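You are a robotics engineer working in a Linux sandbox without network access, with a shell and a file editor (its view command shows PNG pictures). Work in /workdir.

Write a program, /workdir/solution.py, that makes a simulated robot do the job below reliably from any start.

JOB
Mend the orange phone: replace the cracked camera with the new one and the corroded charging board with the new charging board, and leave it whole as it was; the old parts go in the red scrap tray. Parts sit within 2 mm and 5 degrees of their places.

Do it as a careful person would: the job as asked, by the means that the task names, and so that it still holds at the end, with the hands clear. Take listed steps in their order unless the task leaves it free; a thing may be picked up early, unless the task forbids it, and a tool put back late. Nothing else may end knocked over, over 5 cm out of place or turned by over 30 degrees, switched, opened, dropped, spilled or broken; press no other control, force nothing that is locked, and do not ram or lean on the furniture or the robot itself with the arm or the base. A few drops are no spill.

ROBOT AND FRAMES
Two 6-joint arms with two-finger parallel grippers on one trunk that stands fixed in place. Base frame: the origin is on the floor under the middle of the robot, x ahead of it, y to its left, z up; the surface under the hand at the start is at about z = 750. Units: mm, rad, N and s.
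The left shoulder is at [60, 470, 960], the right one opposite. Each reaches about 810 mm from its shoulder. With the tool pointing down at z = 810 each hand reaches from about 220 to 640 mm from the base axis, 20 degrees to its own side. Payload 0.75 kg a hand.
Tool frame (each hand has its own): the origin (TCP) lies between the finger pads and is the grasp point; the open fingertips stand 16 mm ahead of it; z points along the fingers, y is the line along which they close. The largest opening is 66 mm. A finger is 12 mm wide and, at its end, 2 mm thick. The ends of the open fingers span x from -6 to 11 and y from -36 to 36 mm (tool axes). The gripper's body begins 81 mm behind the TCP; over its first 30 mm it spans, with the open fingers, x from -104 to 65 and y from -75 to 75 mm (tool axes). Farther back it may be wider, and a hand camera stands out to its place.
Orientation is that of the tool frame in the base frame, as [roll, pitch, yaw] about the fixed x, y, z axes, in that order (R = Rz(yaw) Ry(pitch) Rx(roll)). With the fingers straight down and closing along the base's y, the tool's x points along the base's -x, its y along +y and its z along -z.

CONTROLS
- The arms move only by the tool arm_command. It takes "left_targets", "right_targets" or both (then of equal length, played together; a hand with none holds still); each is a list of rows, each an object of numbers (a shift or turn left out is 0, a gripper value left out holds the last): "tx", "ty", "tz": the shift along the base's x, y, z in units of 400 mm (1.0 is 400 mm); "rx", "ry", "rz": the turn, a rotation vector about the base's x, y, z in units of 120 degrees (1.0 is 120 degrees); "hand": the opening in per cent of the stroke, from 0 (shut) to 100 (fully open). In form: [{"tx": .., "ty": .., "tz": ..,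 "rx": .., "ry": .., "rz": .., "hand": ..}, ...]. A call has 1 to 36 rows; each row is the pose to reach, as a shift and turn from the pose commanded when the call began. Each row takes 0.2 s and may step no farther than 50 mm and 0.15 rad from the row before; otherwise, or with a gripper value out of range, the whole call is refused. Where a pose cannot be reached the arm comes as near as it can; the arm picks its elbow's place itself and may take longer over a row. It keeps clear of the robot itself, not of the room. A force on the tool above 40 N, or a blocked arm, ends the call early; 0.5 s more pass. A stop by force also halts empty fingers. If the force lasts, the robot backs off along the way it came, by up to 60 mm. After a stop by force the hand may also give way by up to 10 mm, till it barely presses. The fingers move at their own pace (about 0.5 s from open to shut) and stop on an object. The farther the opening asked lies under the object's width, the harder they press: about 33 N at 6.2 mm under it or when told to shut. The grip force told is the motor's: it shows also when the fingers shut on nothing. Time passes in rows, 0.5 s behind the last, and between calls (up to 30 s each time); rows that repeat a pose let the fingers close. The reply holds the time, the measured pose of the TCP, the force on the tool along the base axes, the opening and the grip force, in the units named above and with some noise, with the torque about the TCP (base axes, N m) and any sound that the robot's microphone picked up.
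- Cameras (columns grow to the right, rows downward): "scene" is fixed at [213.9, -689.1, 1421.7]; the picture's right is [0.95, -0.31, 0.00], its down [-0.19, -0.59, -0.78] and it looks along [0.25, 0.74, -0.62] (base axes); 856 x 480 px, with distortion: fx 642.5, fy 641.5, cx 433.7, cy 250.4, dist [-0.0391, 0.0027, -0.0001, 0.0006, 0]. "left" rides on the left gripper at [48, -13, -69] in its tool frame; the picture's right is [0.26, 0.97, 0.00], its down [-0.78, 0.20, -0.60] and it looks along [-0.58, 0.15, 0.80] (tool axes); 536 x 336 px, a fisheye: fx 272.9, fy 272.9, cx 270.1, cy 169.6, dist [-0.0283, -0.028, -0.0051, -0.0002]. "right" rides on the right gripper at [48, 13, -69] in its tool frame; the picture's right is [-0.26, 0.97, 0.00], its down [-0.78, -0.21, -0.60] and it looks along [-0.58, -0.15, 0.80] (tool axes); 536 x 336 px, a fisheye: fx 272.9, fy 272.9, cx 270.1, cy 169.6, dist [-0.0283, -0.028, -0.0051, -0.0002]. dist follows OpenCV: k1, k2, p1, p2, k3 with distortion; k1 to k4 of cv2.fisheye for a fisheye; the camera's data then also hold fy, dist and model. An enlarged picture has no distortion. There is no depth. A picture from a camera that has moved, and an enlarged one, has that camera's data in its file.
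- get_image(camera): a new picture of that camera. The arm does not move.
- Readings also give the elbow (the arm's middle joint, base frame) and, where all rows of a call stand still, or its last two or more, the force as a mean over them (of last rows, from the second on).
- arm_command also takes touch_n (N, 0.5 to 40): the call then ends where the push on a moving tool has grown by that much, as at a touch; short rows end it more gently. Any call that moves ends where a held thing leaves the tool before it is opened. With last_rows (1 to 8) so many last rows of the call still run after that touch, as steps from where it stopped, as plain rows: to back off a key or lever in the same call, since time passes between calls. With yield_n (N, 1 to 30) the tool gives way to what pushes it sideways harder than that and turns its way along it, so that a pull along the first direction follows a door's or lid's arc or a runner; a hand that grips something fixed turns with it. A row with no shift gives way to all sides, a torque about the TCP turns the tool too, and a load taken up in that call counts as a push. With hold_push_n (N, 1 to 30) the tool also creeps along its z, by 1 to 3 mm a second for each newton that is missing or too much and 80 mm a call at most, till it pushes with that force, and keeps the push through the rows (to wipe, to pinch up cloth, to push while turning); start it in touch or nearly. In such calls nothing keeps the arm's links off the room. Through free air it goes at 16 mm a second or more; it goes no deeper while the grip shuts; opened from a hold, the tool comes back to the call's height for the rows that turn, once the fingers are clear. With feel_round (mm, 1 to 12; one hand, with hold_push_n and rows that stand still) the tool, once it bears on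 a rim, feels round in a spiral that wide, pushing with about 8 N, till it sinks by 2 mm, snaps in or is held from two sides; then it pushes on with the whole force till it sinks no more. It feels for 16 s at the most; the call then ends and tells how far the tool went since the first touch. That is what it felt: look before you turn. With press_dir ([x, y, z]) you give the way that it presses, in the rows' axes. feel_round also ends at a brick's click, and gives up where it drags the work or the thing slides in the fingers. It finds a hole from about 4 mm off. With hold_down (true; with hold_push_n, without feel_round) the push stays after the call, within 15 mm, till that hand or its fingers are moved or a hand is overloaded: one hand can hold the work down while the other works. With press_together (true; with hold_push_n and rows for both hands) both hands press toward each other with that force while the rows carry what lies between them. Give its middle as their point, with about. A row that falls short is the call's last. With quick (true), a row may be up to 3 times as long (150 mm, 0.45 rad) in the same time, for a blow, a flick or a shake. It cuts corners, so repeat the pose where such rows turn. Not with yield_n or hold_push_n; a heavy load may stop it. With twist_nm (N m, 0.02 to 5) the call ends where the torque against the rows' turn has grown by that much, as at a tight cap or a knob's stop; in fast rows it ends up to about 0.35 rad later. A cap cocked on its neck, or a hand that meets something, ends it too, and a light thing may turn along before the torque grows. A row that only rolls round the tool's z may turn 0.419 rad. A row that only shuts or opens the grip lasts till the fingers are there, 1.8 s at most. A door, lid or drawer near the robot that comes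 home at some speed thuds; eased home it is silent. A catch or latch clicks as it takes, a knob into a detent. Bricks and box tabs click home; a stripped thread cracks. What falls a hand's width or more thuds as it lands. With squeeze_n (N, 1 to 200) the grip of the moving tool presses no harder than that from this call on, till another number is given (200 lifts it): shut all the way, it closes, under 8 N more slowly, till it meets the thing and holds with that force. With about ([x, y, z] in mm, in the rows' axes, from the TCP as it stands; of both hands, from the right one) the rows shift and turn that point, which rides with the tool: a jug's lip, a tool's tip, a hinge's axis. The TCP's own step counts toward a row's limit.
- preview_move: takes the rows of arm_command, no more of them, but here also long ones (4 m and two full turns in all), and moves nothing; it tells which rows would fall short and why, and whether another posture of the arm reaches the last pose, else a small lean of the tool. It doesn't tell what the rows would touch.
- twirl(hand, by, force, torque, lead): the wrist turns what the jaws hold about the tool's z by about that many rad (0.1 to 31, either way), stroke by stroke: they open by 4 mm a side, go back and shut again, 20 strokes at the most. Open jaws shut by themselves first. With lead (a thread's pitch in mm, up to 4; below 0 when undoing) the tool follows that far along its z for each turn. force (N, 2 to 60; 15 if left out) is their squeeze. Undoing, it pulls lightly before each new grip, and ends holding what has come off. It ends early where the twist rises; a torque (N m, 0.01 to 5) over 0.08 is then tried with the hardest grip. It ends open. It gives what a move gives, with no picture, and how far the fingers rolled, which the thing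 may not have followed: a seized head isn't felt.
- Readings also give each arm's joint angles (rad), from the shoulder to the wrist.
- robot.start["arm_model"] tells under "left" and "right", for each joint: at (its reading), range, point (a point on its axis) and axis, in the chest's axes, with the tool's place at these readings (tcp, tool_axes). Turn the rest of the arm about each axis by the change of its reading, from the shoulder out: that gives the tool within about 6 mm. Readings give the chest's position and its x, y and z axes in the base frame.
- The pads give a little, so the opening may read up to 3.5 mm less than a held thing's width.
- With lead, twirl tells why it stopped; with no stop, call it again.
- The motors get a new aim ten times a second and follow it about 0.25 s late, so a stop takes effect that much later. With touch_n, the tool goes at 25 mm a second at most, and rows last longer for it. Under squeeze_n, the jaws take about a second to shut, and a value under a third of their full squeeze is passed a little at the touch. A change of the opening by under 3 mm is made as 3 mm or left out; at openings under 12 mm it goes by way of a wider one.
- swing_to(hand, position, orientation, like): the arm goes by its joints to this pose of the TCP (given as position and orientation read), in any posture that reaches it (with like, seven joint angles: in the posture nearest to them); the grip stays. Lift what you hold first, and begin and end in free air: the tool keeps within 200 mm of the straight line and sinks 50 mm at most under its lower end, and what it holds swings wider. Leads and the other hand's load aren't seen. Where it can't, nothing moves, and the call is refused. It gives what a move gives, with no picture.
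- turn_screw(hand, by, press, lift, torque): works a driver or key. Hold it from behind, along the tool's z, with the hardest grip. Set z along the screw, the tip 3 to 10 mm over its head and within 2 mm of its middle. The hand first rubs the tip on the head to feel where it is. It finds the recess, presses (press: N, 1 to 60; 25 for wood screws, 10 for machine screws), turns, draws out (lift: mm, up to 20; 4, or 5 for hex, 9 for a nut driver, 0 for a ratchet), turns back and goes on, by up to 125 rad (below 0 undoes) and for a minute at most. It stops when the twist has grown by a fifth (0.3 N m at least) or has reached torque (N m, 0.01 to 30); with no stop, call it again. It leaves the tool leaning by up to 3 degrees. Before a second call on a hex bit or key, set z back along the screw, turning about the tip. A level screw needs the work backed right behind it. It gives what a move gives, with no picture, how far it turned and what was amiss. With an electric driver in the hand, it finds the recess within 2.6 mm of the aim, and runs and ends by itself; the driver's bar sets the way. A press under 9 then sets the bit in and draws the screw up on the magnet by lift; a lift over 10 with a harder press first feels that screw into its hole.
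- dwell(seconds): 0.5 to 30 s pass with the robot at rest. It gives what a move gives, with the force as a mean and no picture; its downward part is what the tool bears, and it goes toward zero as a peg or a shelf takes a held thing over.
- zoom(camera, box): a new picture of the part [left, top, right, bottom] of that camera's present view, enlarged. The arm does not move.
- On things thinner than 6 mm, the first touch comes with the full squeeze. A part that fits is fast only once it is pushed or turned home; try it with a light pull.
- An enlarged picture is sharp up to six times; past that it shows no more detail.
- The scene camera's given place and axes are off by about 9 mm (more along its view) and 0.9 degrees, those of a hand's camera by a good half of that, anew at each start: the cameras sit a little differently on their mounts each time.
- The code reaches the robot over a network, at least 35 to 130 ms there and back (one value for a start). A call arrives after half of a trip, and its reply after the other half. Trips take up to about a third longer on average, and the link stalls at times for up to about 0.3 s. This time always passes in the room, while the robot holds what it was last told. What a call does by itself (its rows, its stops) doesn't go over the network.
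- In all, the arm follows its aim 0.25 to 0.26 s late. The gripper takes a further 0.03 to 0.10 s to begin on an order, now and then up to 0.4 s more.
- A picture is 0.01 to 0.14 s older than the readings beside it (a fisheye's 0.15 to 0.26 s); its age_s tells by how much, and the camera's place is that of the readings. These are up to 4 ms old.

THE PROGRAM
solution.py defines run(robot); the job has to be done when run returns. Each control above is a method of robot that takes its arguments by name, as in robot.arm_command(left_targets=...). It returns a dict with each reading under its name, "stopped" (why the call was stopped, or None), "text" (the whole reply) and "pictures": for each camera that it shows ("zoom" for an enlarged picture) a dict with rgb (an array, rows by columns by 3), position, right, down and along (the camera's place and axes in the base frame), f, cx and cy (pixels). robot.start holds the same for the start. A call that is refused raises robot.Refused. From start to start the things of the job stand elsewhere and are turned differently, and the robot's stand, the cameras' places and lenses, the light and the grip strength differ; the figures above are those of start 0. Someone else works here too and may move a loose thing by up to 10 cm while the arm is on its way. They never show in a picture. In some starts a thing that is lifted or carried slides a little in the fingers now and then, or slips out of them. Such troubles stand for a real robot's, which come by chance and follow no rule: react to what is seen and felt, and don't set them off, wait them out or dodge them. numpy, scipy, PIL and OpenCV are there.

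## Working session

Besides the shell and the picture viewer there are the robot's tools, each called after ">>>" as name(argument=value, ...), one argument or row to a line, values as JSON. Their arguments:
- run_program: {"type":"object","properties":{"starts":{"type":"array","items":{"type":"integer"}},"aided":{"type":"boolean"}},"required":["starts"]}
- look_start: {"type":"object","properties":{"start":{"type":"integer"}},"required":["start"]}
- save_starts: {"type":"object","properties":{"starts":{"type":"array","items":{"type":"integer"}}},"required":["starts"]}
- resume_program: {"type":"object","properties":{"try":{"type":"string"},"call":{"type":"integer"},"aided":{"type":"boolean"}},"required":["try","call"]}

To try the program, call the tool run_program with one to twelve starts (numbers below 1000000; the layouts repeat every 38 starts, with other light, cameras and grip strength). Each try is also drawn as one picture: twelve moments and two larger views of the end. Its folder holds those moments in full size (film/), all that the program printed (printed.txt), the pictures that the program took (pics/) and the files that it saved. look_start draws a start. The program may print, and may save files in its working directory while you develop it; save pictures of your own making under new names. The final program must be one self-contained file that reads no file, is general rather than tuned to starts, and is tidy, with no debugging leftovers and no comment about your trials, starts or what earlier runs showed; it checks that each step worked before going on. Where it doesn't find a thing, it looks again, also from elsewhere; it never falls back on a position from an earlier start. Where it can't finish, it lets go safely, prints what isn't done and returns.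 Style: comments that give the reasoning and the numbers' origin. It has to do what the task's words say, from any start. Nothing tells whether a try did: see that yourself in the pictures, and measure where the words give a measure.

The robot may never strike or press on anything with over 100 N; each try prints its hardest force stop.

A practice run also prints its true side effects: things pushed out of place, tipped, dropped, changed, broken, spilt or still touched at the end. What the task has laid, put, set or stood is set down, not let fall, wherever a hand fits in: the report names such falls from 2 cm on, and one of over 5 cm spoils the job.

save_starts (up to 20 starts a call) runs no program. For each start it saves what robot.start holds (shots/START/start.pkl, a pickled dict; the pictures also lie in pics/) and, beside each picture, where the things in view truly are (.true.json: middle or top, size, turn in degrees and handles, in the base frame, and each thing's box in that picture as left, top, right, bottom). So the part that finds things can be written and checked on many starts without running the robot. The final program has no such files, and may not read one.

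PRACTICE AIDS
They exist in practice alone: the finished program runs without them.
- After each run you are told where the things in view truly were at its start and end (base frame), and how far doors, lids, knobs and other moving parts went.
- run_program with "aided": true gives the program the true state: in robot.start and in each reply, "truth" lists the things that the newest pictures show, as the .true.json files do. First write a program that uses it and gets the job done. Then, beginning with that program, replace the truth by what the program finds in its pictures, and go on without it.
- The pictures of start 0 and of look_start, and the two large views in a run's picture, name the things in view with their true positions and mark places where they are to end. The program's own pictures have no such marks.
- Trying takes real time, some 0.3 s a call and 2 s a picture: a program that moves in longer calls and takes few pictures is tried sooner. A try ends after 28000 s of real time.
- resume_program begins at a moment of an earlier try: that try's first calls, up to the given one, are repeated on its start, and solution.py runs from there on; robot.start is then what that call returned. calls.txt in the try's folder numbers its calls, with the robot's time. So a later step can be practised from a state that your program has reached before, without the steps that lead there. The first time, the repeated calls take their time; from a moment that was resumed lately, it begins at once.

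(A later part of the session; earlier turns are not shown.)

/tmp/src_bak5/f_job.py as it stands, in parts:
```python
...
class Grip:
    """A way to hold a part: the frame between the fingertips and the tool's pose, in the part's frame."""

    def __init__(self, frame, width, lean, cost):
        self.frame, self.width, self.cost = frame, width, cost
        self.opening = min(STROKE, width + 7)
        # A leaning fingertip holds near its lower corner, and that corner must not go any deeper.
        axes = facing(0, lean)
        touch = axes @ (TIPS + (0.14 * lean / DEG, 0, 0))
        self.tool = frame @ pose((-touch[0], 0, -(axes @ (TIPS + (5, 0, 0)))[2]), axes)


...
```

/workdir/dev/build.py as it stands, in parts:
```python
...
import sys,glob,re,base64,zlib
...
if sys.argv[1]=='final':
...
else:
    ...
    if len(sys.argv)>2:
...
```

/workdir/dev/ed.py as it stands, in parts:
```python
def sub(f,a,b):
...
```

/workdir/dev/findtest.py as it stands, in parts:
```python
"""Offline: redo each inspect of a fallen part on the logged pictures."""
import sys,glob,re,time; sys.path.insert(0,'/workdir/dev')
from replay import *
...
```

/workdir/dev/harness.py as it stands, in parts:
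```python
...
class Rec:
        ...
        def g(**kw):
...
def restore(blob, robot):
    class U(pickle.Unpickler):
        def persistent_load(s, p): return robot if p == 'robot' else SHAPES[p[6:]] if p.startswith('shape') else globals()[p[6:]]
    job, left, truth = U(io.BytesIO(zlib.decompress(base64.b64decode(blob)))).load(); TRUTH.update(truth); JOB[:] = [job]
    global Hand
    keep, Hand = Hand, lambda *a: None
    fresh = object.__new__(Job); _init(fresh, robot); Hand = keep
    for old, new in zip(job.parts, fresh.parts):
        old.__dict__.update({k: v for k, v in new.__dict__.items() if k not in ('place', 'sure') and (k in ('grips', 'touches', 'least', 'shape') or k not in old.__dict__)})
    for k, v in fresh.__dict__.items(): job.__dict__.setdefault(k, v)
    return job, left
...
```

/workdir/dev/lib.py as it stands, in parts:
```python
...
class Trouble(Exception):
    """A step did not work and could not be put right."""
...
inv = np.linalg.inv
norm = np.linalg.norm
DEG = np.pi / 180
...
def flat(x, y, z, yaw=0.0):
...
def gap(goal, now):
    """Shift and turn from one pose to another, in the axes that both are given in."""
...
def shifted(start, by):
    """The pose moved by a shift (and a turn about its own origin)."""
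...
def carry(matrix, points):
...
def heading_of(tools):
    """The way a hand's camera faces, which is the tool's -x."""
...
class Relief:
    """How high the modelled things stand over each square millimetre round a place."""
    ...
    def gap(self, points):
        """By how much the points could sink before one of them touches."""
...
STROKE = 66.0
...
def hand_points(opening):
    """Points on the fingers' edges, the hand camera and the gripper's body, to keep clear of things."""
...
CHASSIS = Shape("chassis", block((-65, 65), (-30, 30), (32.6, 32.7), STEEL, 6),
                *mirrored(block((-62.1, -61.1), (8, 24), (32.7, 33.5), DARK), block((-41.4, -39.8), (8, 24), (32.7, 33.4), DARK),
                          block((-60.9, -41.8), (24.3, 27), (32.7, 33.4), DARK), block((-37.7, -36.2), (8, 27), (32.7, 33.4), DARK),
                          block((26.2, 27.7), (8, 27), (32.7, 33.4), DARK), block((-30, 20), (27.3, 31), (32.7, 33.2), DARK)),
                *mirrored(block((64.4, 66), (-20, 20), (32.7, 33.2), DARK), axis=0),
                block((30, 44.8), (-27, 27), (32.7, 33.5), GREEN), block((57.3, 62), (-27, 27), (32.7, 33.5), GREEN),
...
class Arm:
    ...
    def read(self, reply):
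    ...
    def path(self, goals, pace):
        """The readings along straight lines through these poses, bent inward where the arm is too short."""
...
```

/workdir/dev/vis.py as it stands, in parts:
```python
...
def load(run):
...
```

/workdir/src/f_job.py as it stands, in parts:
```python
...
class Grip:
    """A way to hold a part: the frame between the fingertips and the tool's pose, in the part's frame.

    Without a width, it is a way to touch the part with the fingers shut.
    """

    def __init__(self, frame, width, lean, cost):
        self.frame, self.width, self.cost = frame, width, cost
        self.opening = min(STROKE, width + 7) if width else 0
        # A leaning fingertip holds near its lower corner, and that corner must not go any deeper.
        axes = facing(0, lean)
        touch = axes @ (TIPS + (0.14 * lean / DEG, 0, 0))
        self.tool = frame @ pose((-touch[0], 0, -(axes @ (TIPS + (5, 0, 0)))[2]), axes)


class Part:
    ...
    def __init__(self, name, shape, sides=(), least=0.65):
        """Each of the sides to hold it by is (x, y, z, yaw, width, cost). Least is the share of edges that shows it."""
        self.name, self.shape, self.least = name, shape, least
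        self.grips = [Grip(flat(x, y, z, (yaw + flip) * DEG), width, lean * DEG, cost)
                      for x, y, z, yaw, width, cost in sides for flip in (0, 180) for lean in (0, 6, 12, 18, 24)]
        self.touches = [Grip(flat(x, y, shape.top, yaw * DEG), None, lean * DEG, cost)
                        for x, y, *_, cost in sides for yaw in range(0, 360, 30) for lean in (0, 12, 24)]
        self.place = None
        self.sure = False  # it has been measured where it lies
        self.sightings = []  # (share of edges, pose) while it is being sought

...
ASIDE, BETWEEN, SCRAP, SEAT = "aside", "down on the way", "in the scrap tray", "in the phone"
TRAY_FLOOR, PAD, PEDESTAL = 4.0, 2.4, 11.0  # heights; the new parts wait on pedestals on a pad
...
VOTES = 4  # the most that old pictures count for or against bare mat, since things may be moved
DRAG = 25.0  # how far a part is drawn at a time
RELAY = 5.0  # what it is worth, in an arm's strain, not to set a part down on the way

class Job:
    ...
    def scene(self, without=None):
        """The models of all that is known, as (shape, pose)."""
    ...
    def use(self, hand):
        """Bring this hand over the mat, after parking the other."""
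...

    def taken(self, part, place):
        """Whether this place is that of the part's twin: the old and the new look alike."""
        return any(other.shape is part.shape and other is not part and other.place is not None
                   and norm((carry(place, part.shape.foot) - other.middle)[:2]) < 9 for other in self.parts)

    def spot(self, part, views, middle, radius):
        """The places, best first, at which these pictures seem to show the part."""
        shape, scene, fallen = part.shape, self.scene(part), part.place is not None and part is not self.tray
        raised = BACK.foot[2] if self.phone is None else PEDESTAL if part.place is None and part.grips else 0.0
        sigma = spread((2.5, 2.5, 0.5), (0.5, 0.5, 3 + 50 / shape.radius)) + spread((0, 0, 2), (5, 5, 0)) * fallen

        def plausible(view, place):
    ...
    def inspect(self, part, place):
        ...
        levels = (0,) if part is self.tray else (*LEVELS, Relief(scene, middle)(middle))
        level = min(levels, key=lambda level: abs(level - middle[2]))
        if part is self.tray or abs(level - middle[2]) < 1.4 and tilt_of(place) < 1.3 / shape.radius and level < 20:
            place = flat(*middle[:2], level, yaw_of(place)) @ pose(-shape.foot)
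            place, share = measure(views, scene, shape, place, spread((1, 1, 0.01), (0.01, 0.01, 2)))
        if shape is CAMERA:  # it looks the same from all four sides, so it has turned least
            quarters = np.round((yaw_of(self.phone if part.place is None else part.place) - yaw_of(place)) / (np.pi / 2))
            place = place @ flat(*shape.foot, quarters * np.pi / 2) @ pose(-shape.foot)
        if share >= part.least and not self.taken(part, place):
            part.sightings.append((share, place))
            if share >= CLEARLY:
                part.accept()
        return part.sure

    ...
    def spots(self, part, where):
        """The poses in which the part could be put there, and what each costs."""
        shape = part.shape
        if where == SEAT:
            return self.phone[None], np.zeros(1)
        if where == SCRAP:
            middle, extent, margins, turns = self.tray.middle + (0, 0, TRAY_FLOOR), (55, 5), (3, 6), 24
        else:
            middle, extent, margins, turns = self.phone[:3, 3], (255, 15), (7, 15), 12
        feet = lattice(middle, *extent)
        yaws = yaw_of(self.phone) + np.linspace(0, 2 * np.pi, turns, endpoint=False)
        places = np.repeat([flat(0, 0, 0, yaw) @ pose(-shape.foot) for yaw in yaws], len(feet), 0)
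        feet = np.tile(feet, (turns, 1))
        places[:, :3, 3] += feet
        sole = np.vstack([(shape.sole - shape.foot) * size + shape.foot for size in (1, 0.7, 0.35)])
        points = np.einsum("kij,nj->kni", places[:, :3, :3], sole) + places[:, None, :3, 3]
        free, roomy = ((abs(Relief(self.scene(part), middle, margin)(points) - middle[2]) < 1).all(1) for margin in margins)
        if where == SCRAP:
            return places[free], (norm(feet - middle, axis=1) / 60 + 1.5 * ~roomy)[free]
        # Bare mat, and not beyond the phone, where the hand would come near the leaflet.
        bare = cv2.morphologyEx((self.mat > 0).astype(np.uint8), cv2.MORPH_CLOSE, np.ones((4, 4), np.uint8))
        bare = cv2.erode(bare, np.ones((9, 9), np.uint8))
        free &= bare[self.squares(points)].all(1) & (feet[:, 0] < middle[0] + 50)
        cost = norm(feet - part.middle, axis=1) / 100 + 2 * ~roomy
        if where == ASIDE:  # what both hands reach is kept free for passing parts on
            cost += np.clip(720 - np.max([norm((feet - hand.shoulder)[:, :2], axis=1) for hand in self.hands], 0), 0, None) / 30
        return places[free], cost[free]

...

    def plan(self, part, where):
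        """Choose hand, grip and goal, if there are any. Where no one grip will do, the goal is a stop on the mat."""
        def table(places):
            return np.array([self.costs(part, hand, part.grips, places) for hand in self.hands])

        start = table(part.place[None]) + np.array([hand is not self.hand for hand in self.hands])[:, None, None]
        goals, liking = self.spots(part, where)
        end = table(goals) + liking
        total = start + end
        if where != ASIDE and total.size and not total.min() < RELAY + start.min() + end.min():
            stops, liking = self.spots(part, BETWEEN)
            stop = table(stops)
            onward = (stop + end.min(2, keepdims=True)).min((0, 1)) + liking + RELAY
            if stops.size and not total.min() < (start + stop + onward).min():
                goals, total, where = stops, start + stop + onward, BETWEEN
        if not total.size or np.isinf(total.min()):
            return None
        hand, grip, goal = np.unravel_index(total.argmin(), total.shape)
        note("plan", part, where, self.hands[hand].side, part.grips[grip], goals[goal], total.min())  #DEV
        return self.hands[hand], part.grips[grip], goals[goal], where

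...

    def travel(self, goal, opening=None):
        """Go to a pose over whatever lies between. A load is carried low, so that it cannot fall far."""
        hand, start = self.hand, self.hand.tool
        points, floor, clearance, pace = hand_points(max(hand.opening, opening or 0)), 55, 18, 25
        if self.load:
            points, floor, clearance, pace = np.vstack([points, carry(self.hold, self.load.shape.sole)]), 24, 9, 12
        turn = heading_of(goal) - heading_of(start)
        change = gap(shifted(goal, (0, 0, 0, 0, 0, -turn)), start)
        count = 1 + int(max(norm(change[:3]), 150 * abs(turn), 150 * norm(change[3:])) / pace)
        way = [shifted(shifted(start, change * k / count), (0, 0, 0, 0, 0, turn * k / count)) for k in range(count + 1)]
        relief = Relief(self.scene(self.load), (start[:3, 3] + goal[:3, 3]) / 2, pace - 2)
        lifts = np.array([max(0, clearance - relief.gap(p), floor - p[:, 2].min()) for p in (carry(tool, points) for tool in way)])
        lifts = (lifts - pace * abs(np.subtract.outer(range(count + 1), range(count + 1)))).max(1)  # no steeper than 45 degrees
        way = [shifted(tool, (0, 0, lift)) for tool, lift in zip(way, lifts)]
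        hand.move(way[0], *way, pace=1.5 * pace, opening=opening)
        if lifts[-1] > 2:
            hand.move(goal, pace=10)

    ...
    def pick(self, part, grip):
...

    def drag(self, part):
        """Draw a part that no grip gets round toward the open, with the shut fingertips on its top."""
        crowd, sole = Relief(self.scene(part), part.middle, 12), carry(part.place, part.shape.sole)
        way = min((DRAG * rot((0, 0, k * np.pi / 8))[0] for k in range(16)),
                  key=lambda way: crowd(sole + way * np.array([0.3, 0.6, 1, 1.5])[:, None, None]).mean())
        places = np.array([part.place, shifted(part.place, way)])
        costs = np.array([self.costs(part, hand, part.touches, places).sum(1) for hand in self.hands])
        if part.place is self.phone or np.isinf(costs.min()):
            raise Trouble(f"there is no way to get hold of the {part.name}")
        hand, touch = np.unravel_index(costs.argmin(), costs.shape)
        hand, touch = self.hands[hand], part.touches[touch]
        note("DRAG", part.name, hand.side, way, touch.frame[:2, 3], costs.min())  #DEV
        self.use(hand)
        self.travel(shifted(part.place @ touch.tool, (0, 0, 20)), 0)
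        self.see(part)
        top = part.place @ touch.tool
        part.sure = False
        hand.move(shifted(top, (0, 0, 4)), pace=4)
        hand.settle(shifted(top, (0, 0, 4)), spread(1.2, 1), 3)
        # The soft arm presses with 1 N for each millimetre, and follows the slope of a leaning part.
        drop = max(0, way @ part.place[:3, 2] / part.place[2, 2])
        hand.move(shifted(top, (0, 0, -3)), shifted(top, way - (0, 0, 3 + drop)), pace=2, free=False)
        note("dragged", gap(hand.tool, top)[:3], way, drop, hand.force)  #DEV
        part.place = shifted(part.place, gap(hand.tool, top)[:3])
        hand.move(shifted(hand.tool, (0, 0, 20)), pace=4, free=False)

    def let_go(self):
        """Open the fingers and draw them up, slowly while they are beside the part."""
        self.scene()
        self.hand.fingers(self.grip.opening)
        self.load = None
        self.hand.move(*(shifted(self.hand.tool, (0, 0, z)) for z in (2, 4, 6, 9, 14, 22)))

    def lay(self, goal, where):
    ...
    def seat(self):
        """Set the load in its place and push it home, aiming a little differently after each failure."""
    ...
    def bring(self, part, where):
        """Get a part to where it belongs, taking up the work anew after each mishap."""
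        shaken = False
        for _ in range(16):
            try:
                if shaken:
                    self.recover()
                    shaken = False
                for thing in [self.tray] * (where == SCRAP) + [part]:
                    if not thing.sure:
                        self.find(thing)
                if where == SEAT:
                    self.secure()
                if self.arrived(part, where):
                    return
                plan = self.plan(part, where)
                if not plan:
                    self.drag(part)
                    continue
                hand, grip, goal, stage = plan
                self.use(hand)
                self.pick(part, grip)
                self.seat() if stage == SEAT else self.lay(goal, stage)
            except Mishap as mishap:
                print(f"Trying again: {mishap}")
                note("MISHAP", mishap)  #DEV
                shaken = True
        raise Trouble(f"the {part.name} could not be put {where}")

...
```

```bash
cd /workdir && cat dev/ed.py && cat > /tmp/e1.py <<'E'
import sys; sys.path.insert(0,'/workdir/dev')
from ed import *
f='/workdir/src/f_job.py'
sub(f,'''    """A way to hold a part: the frame between the fingertips and the tool's pose, in the part's frame.

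    Without a width, it is a way to touch the part with the fingers shut.
    """
''','''    """A way to hold a part: the frame between the fingertips and the tool's pose, in the part's frame."""
''')
sub(f,"min(STROKE, width + 7) if width else 0","min(STROKE, width + 7)")
sub(f,'''        self.touches = [Grip(flat(x, y, shape.top, yaw * DEG), None, lean * DEG, cost)
                        for x, y, *_, cost in sides for yaw in range(0, 360, 30) for lean in (0, 12, 24)]
''','')
sub(f,"DRAG = 25.0  # how far a part is drawn at a time\n","GATE = 65.0  # this far from the phone's middle line a load is clear of its side\n")
s=open(f).read()
a=s.index("    def drag(self, part):"); b=s.index("    def let_go(self):")
s=s[:a]+s[b:]; open(f,'w').write(s)

# plausibility
sub(f,'''    def taken(self, part, place):
        """Whether this place is that of the part's twin: the old and the new look alike."""
        return any(other.shape is part.shape and other is not part and other.place is not None
                   and norm((carry(place, part.shape.foot) - other.middle)[:2]) < 9 for other in self.parts)
''','''    def taken(self, part, place):
        """Whether this place is that of the part's twin: the old and the new look alike."""
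        return any(other.shape is part.shape and other is not part and other.place is not None
                   and norm((carry(place, part.shape.foot) - other.middle)[:2]) < 9 for other in self.parts)

    def rests(self, part, place):
        """Whether the part could lie like this: not sunk into other things, nor higher over them than a pedestal."""
        sole = carry(place, part.shape.sole)
        over = sole[:, 2] - Relief(self.scene(part), sole[0])(sole)
        return self.phone is None or (over < -3).mean() < 0.2 and over.min() < PEDESTAL + 3
''')
sub(f,"        if share >= part.least and not self.taken(part, place):\n            part.sightings","        if share >= part.least and self.rests(part, place) and not self.taken(part, place):\n            part.sightings")

# plan
sub(f,'''    def plan(self, part, where):
        """Choose hand, grip and goal, if there are any. Where no one grip will do, the goal is a stop on the mat."""
''','''    def plan(self, part, where, failed):
        """Choose hand, grip and goal. Where no one grip will do, the goal is a stop on the mat.

        A hand and a side to hold by are liked less for each time that they have failed.
        """
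''')
sub(f,'''        start = table(part.place[None]) + np.array([hand is not self.hand for hand in self.hands])[:, None, None]
''','''        doubt = [[(hand is not self.hand) + 1.5 * sum(h is hand and (g.frame == grip.frame).all() for h, g in failed)
                  for grip in part.grips] for hand in self.hands]
        start = table(part.place[None]) + np.array(doubt)[..., None]
''')
sub(f,'''            return None
        hand, grip, goal = np.unravel''','''            raise Trouble(f"there is no way to take the {part.name} and put it {where}")
        hand, grip, goal = np.unravel''')
sub(f,'''        shaken = False
        for _ in range(16):''','''        shaken, failed = False, []
        for _ in range(16):''')
sub(f,'''                plan = self.plan(part, where)
                if not plan:
                    self.drag(part)
                    continue
                hand, grip, goal, stage = plan
                self.use(hand)
                self.pick(part, grip)
                self.seat() if stage == SEAT else self.lay(goal, stage)
''','''                hand, grip, goal, stage = self.plan(part, where, failed)
                failed.append((hand, grip))
                self.use(hand)
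                self.pick(part, grip)
                self.seat() if stage == SEAT else self.lay(goal, stage)
                failed.pop()
''')

# route
sub(f,'''    def travel(self, goal, opening=None):
''','''    def gates(self, tools):
        """The pose beside the phone by which the load goes from the one tool pose to the other, if it has to.

        A load goes on or off the phone straight across a long side. If it slips there, it slides
        down lengthwise and stays face up; over the phone's end a narrow part rolls on its back.
        """
        ends = [carry(inv(self.phone) @ tool @ self.hold, self.load.shape.foot) for tool in tools]
        inner = [(abs(end[:2]) < CHASSIS.corners.max(0)[:2]).all() for end in ends]
        if inner[0] == inner[1]:
            return []
        (x, y, _), (_, beyond, _) = ends[inner[1]], ends[inner[0]]
        return [shifted(tools[inner[1]], (np.copysign(GATE, beyond) - y) * self.phone[:3, 1])]

    def travel(self, goal, opening=None):
''')
sub(f,'''        hand, start = self.hand, self.hand.tool
        points, floor, clearance, pace = hand_points(max(hand.opening, opening or 0)), 55, 18, 25
        if self.load:
            points, floor, clearance, pace = np.vstack([points, carry(self.hold, self.load.shape.sole)]), 24, 9, 12
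        turn = heading_of(goal) - heading_of(start)
        change = gap(shifted(goal, (0, 0, 0, 0, 0, -turn)), start)
        count = 1 + int(max(norm(change[:3]), 150 * abs(turn), 150 * norm(change[3:])) / pace)
        way = [shifted(shifted(start, change * k / count), (0, 0, 0, 0, 0, turn * k / count)) for k in range(count + 1)]
        relief = Relief(self.scene(self.load), (start[:3, 3] + goal[:3, 3]) / 2, pace - 2)
        lifts = np.array([max(0, clearance - relief.gap(p), floor - p[:, 2].min()) for p in (carry(tool, points) for tool in way)])
        lifts = (lifts - pace * abs(np.subtract.outer(range(count + 1), range(count + 1)))).max(1)  # no steeper than 45 degrees
''','''        hand, way, stops = self.hand, [self.hand.tool], [goal]
        points, floor, clearance, pace = hand_points(max(hand.opening, opening or 0)), 55, 18, 25
        if self.load:
            points, floor, clearance, pace = np.vstack([points, carry(self.hold, self.load.shape.sole)]), 24, 9, 12
            stops = self.gates(way + stops) + stops
        for stop in stops:  # the turn about the vertical is kept apart, so that it goes the way the wrist can
            start, turn = way[-1], heading_of(stop) - heading_of(way[-1])
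            change = gap(shifted(stop, (0, 0, 0, 0, 0, -turn)), start)
            count = 1 + int(max(norm(change[:3]), 150 * abs(turn), 150 * norm(change[3:])) / pace)
            way += [shifted(shifted(start, change * k), (0, 0, 0, 0, 0, turn * k)) for k in np.arange(1, count + 1) / count]
        relief = Relief(self.scene(self.load), (way[0][:3, 3] + goal[:3, 3]) / 2, pace - 2)
        lifts = np.array([max(0, clearance - relief.gap(p), floor - p[:, 2].min()) for p in (carry(tool, points) for tool in way)])
        lifts = (lifts - pace * abs(np.subtract.outer(range(len(way)), range(len(way))))).max(1)  # no steeper than 45 degrees
''')
sub(f,'''        cost = norm(feet - part.middle, axis=1) / 100 + 2 * ~roomy
''','''        aloof = np.clip(GATE + 15 - abs(feet - middle)[:, 1], 0, None) / 30  # the way on or off the phone is by its side
        cost = norm(feet - part.middle, axis=1) / 100 + 2 * ~roomy + aloof
''')
E
python3 /tmp/e1.py; sed -i '/^_drag = /,$d' dev/drops.py; sed -i "s/'grips', 'touches', /'grips', /" dev/harness.py; grep -n "def gates" -A16 src/f_job.py
```

```text
def sub(f,a,b):
    f='/workdir/'+f; s=open(f).read(); assert s.count(a)==1,(f,s.count(a),a); open(f,'w').write(s.replace(a,b,1))
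def between(f,a,b,new):
    f='/workdir/'+f; s=open(f).read(); assert s.count(a)==1,(f,s.count(a),a); i=s.index(a); j=s.index(b,i) if b else len(s); open(f,'w').write(s[:i]+new+s[j:])Traceback (most recent call last):
  File "/tmp/e1.py", line 4, in <module>
    sub(f,'''    """A way to hold a part: the frame between the fingertips and the tool's pose, in the part's frame.
    ~~~^^^^^^^^^^^^^^^^^^^^^^^^^^^^^^^^^^^^^^^^^^^^^^^^^^^^^^^^^^^^^^^^^^^^^^^^^^^^^^^^^^^^^^^^^^^^^^^^^^^^^^^^^^^^^
    
    
    ...<2 lines>...
    ''','''    """A way to hold a part: the frame between the fingertips and the tool's pose, in the part's frame."""
    ^^^^^^^^^^^^^^^^^^^^^^^^^^^^^^^^^^^^^^^^^^^^^^^^^^^^^^^^^^^^^^^^^^^^^^^^^^^^^^^^^^^^^^^^^^^^^^^^^^^^^^^^^^^^^^^^^
    ''')
    ^^^^
  File "/workdir/dev/ed.py", line 2, in sub
    f='/workdir/'+f; s=open(f).read(); assert s.count(a)==1,(f,s.count(a),a); open(f,'w').write(s.replace(a,b,1))
                       ~~~~^^^
FileNotFoundError: [Errno 2] No such file or directory: '/workdir//workdir/src/f_job.py'
```

```bash
cd /workdir && python3 - <<'E'
s=open('/tmp/e1.py').read()
s=s.replace("f='/workdir/src/f_job.py'","f='src/f_job.py'")
a=s.index("        ends = [carry(inv(self.phone)"); b=s.index("    def travel(self, goal, opening=None):\n''')")
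s=s[:a]+'''        middles = [carry(inv(self.phone) @ tool @ self.hold, self.load.shape.foot)[:2] for tool in tools]
        on = [(abs(middle) < CHASSIS.corners.max(0)[:2]).all() for middle in middles]
        return [shifted(tools[near], (np.copysign(GATE, middles[far][1]) - middles[near][1]) * self.phone[:3, 1])
                for near, far in ((0, 1), (1, 0)) if on[near] and not on[far]]

'''+s[b:]
open('/tmp/e1.py','w').write(s)
E
python3 /tmp/e1.py; grep -n "def gates" -A12 src/f_job.py; cat dev/drops.py | tail -5; python3 dev/build.py dev/drops.py; cat dev/findtest.py
```

```text
360:    def gates(self, tools):
361-        """The pose beside the phone by which the load goes from the one tool pose to the other, if it has to.
362-
363-        A load goes on or off the phone straight across a long side. If it slips there, it slides
364-        down lengthwise and stays face up; over the phone's end a narrow part rolls on its back.
365-        """
366-        middles = [carry(inv(self.phone) @ tool @ self.hold, self.load.shape.foot)[:2] for tool in tools]
367-        on = [(abs(middle) < CHASSIS.corners.max(0)[:2]).all() for middle in middles]
368-        return [shifted(tools[near], (np.copysign(GATE, middles[far][1]) - middles[near][1]) * self.phone[:3, 1])
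369-                for near, far in ((0, 1), (1, 0)) if on[near] and not on[far]]
370-
371-    def travel(self, goal, opening=None):
372-        """Go to a pose over whatever lies between. A load is carried low, so that it cannot fall far."""
            job.scene(); say('DROP', job.load.name, job.load.middle - job.phone[:3, 3], 'yaw %.0f' % (yaw_of(job.load.place) / DEG))
            s.fingers(min(STROKE, s.opening + 6)); s.fingers(0)
            raise Mishap('dropped on purpose')
    _follow(s, path, opening, free, least)
Job.travel = _jtravel; Arm.follow = _afollow
"""Offline: redo each inspect of a fallen part on the logged pictures."""
import sys,glob,re,time; sys.path.insert(0,'/workdir/dev')
from replay import *
def fresh():
    keep=lib.Hand; lib.Hand=lambda *a:None; j=lib.Job(None); lib.Hand=keep; return j
def cases(name):
    R=Run(name); txt=open(f'/workdir/runs/{name}/out.txt').read().split('\n'); out=[]; want=False
    for l in txt:
        if 'MISHAP' in l and ('purpose' in l or 'left the tool' in l or 'lost' in l): want=True
        m=re.match(r'\[(\d+)\] inspected (.*?) \[.*\|true \[(.*?)\] (\S+) (\S+) (\S+)$',l)
        if m and want: out.append((int(m[1]),m[2],np.array(m[3].split(),float),float(m[4]),float(m[5]),float(m[6]))); want=False
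    return R,out
def one(name):
    R,C=cases(name)
    for call,pname,t,tyaw,ttilt,old in C:
        job0,_=state(name,call); j=fresh(); j.phone=job0.phone
        part=[p for p in j.parts if p.name==pname][0]
        e=[p for p in R.parts if p[0]==call and p[1]=='inspected'][0]
        scene=[(lib.SHAPES[n],p) for n,p in e[5]]; j.scene=lambda without=None:scene
        for p,q in zip(j.parts,job0.parts): p.place=q.place
        last=[p for p in R.parts if p[0]<call and p[1]=='load' and p[2]==pname][-1]
        V=[R.views[n] for n in sorted(R.views) if n<=call][-4:]; V=[V[1],V[3]]
        # the pose at the fall: where both views look, with the last turn seen in the hand
        drop=[l for l in open(f'/workdir/runs/{name}/out.txt') if 'DROP' in l and call-14<int(l[1:l.index(']')])<call]
        mid=np.array(drop[0].split('[')[2].strip(']\n').split(),float) if drop else np.r_[t[:2],45]
        part.place=shifted(last[3],mid+j.phone[:3,3]-carry(last[3],part.shape.foot))
        it=iter(V); j.watch=lambda *a:[next(it)]
        got=[]; lib.note=lambda k,*a:got.append(a) if k=='inspected' else None
        t0=time.time(); j.inspect(part,part.place); _,place,share=got[-1]
        p=inv(j.phone)@place; f=carry(p,part.shape.foot)
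        print(name[:3],name[9:],call,pname[:14],'true',t,tyaw,ttilt,'| got',f.round(0),round(yaw_of(p)/DEG),round(tilt_of(p)/DEG),'share %.2f (was %.2f)'%(share,old),'%.1fs'%(time.time()-t0),'' if share>=.73 else '<<<',flush=True)
if __name__=='__main__':
    from multiprocessing import Pool
    Pool(2).map(one,sys.argv[1:],1)
```

```bash
cd /workdir && python3 - <<'E'
import sys; sys.path.insert(0,'/workdir/dev')
from ed import *
sub('src/f_job.py',"aloof = np.clip(GATE + 15 - abs(feet - middle)[:, 1], 0, None) / 30  # the way on or off the phone is by its side","aloof = np.clip(GATE + 15 - abs((feet - middle) @ self.phone[:3, 1]), 0, None) / 30  # the way to the phone is by its side")
E
python3 dev/build.py dev/drops.py
```

```text
(no output)
```

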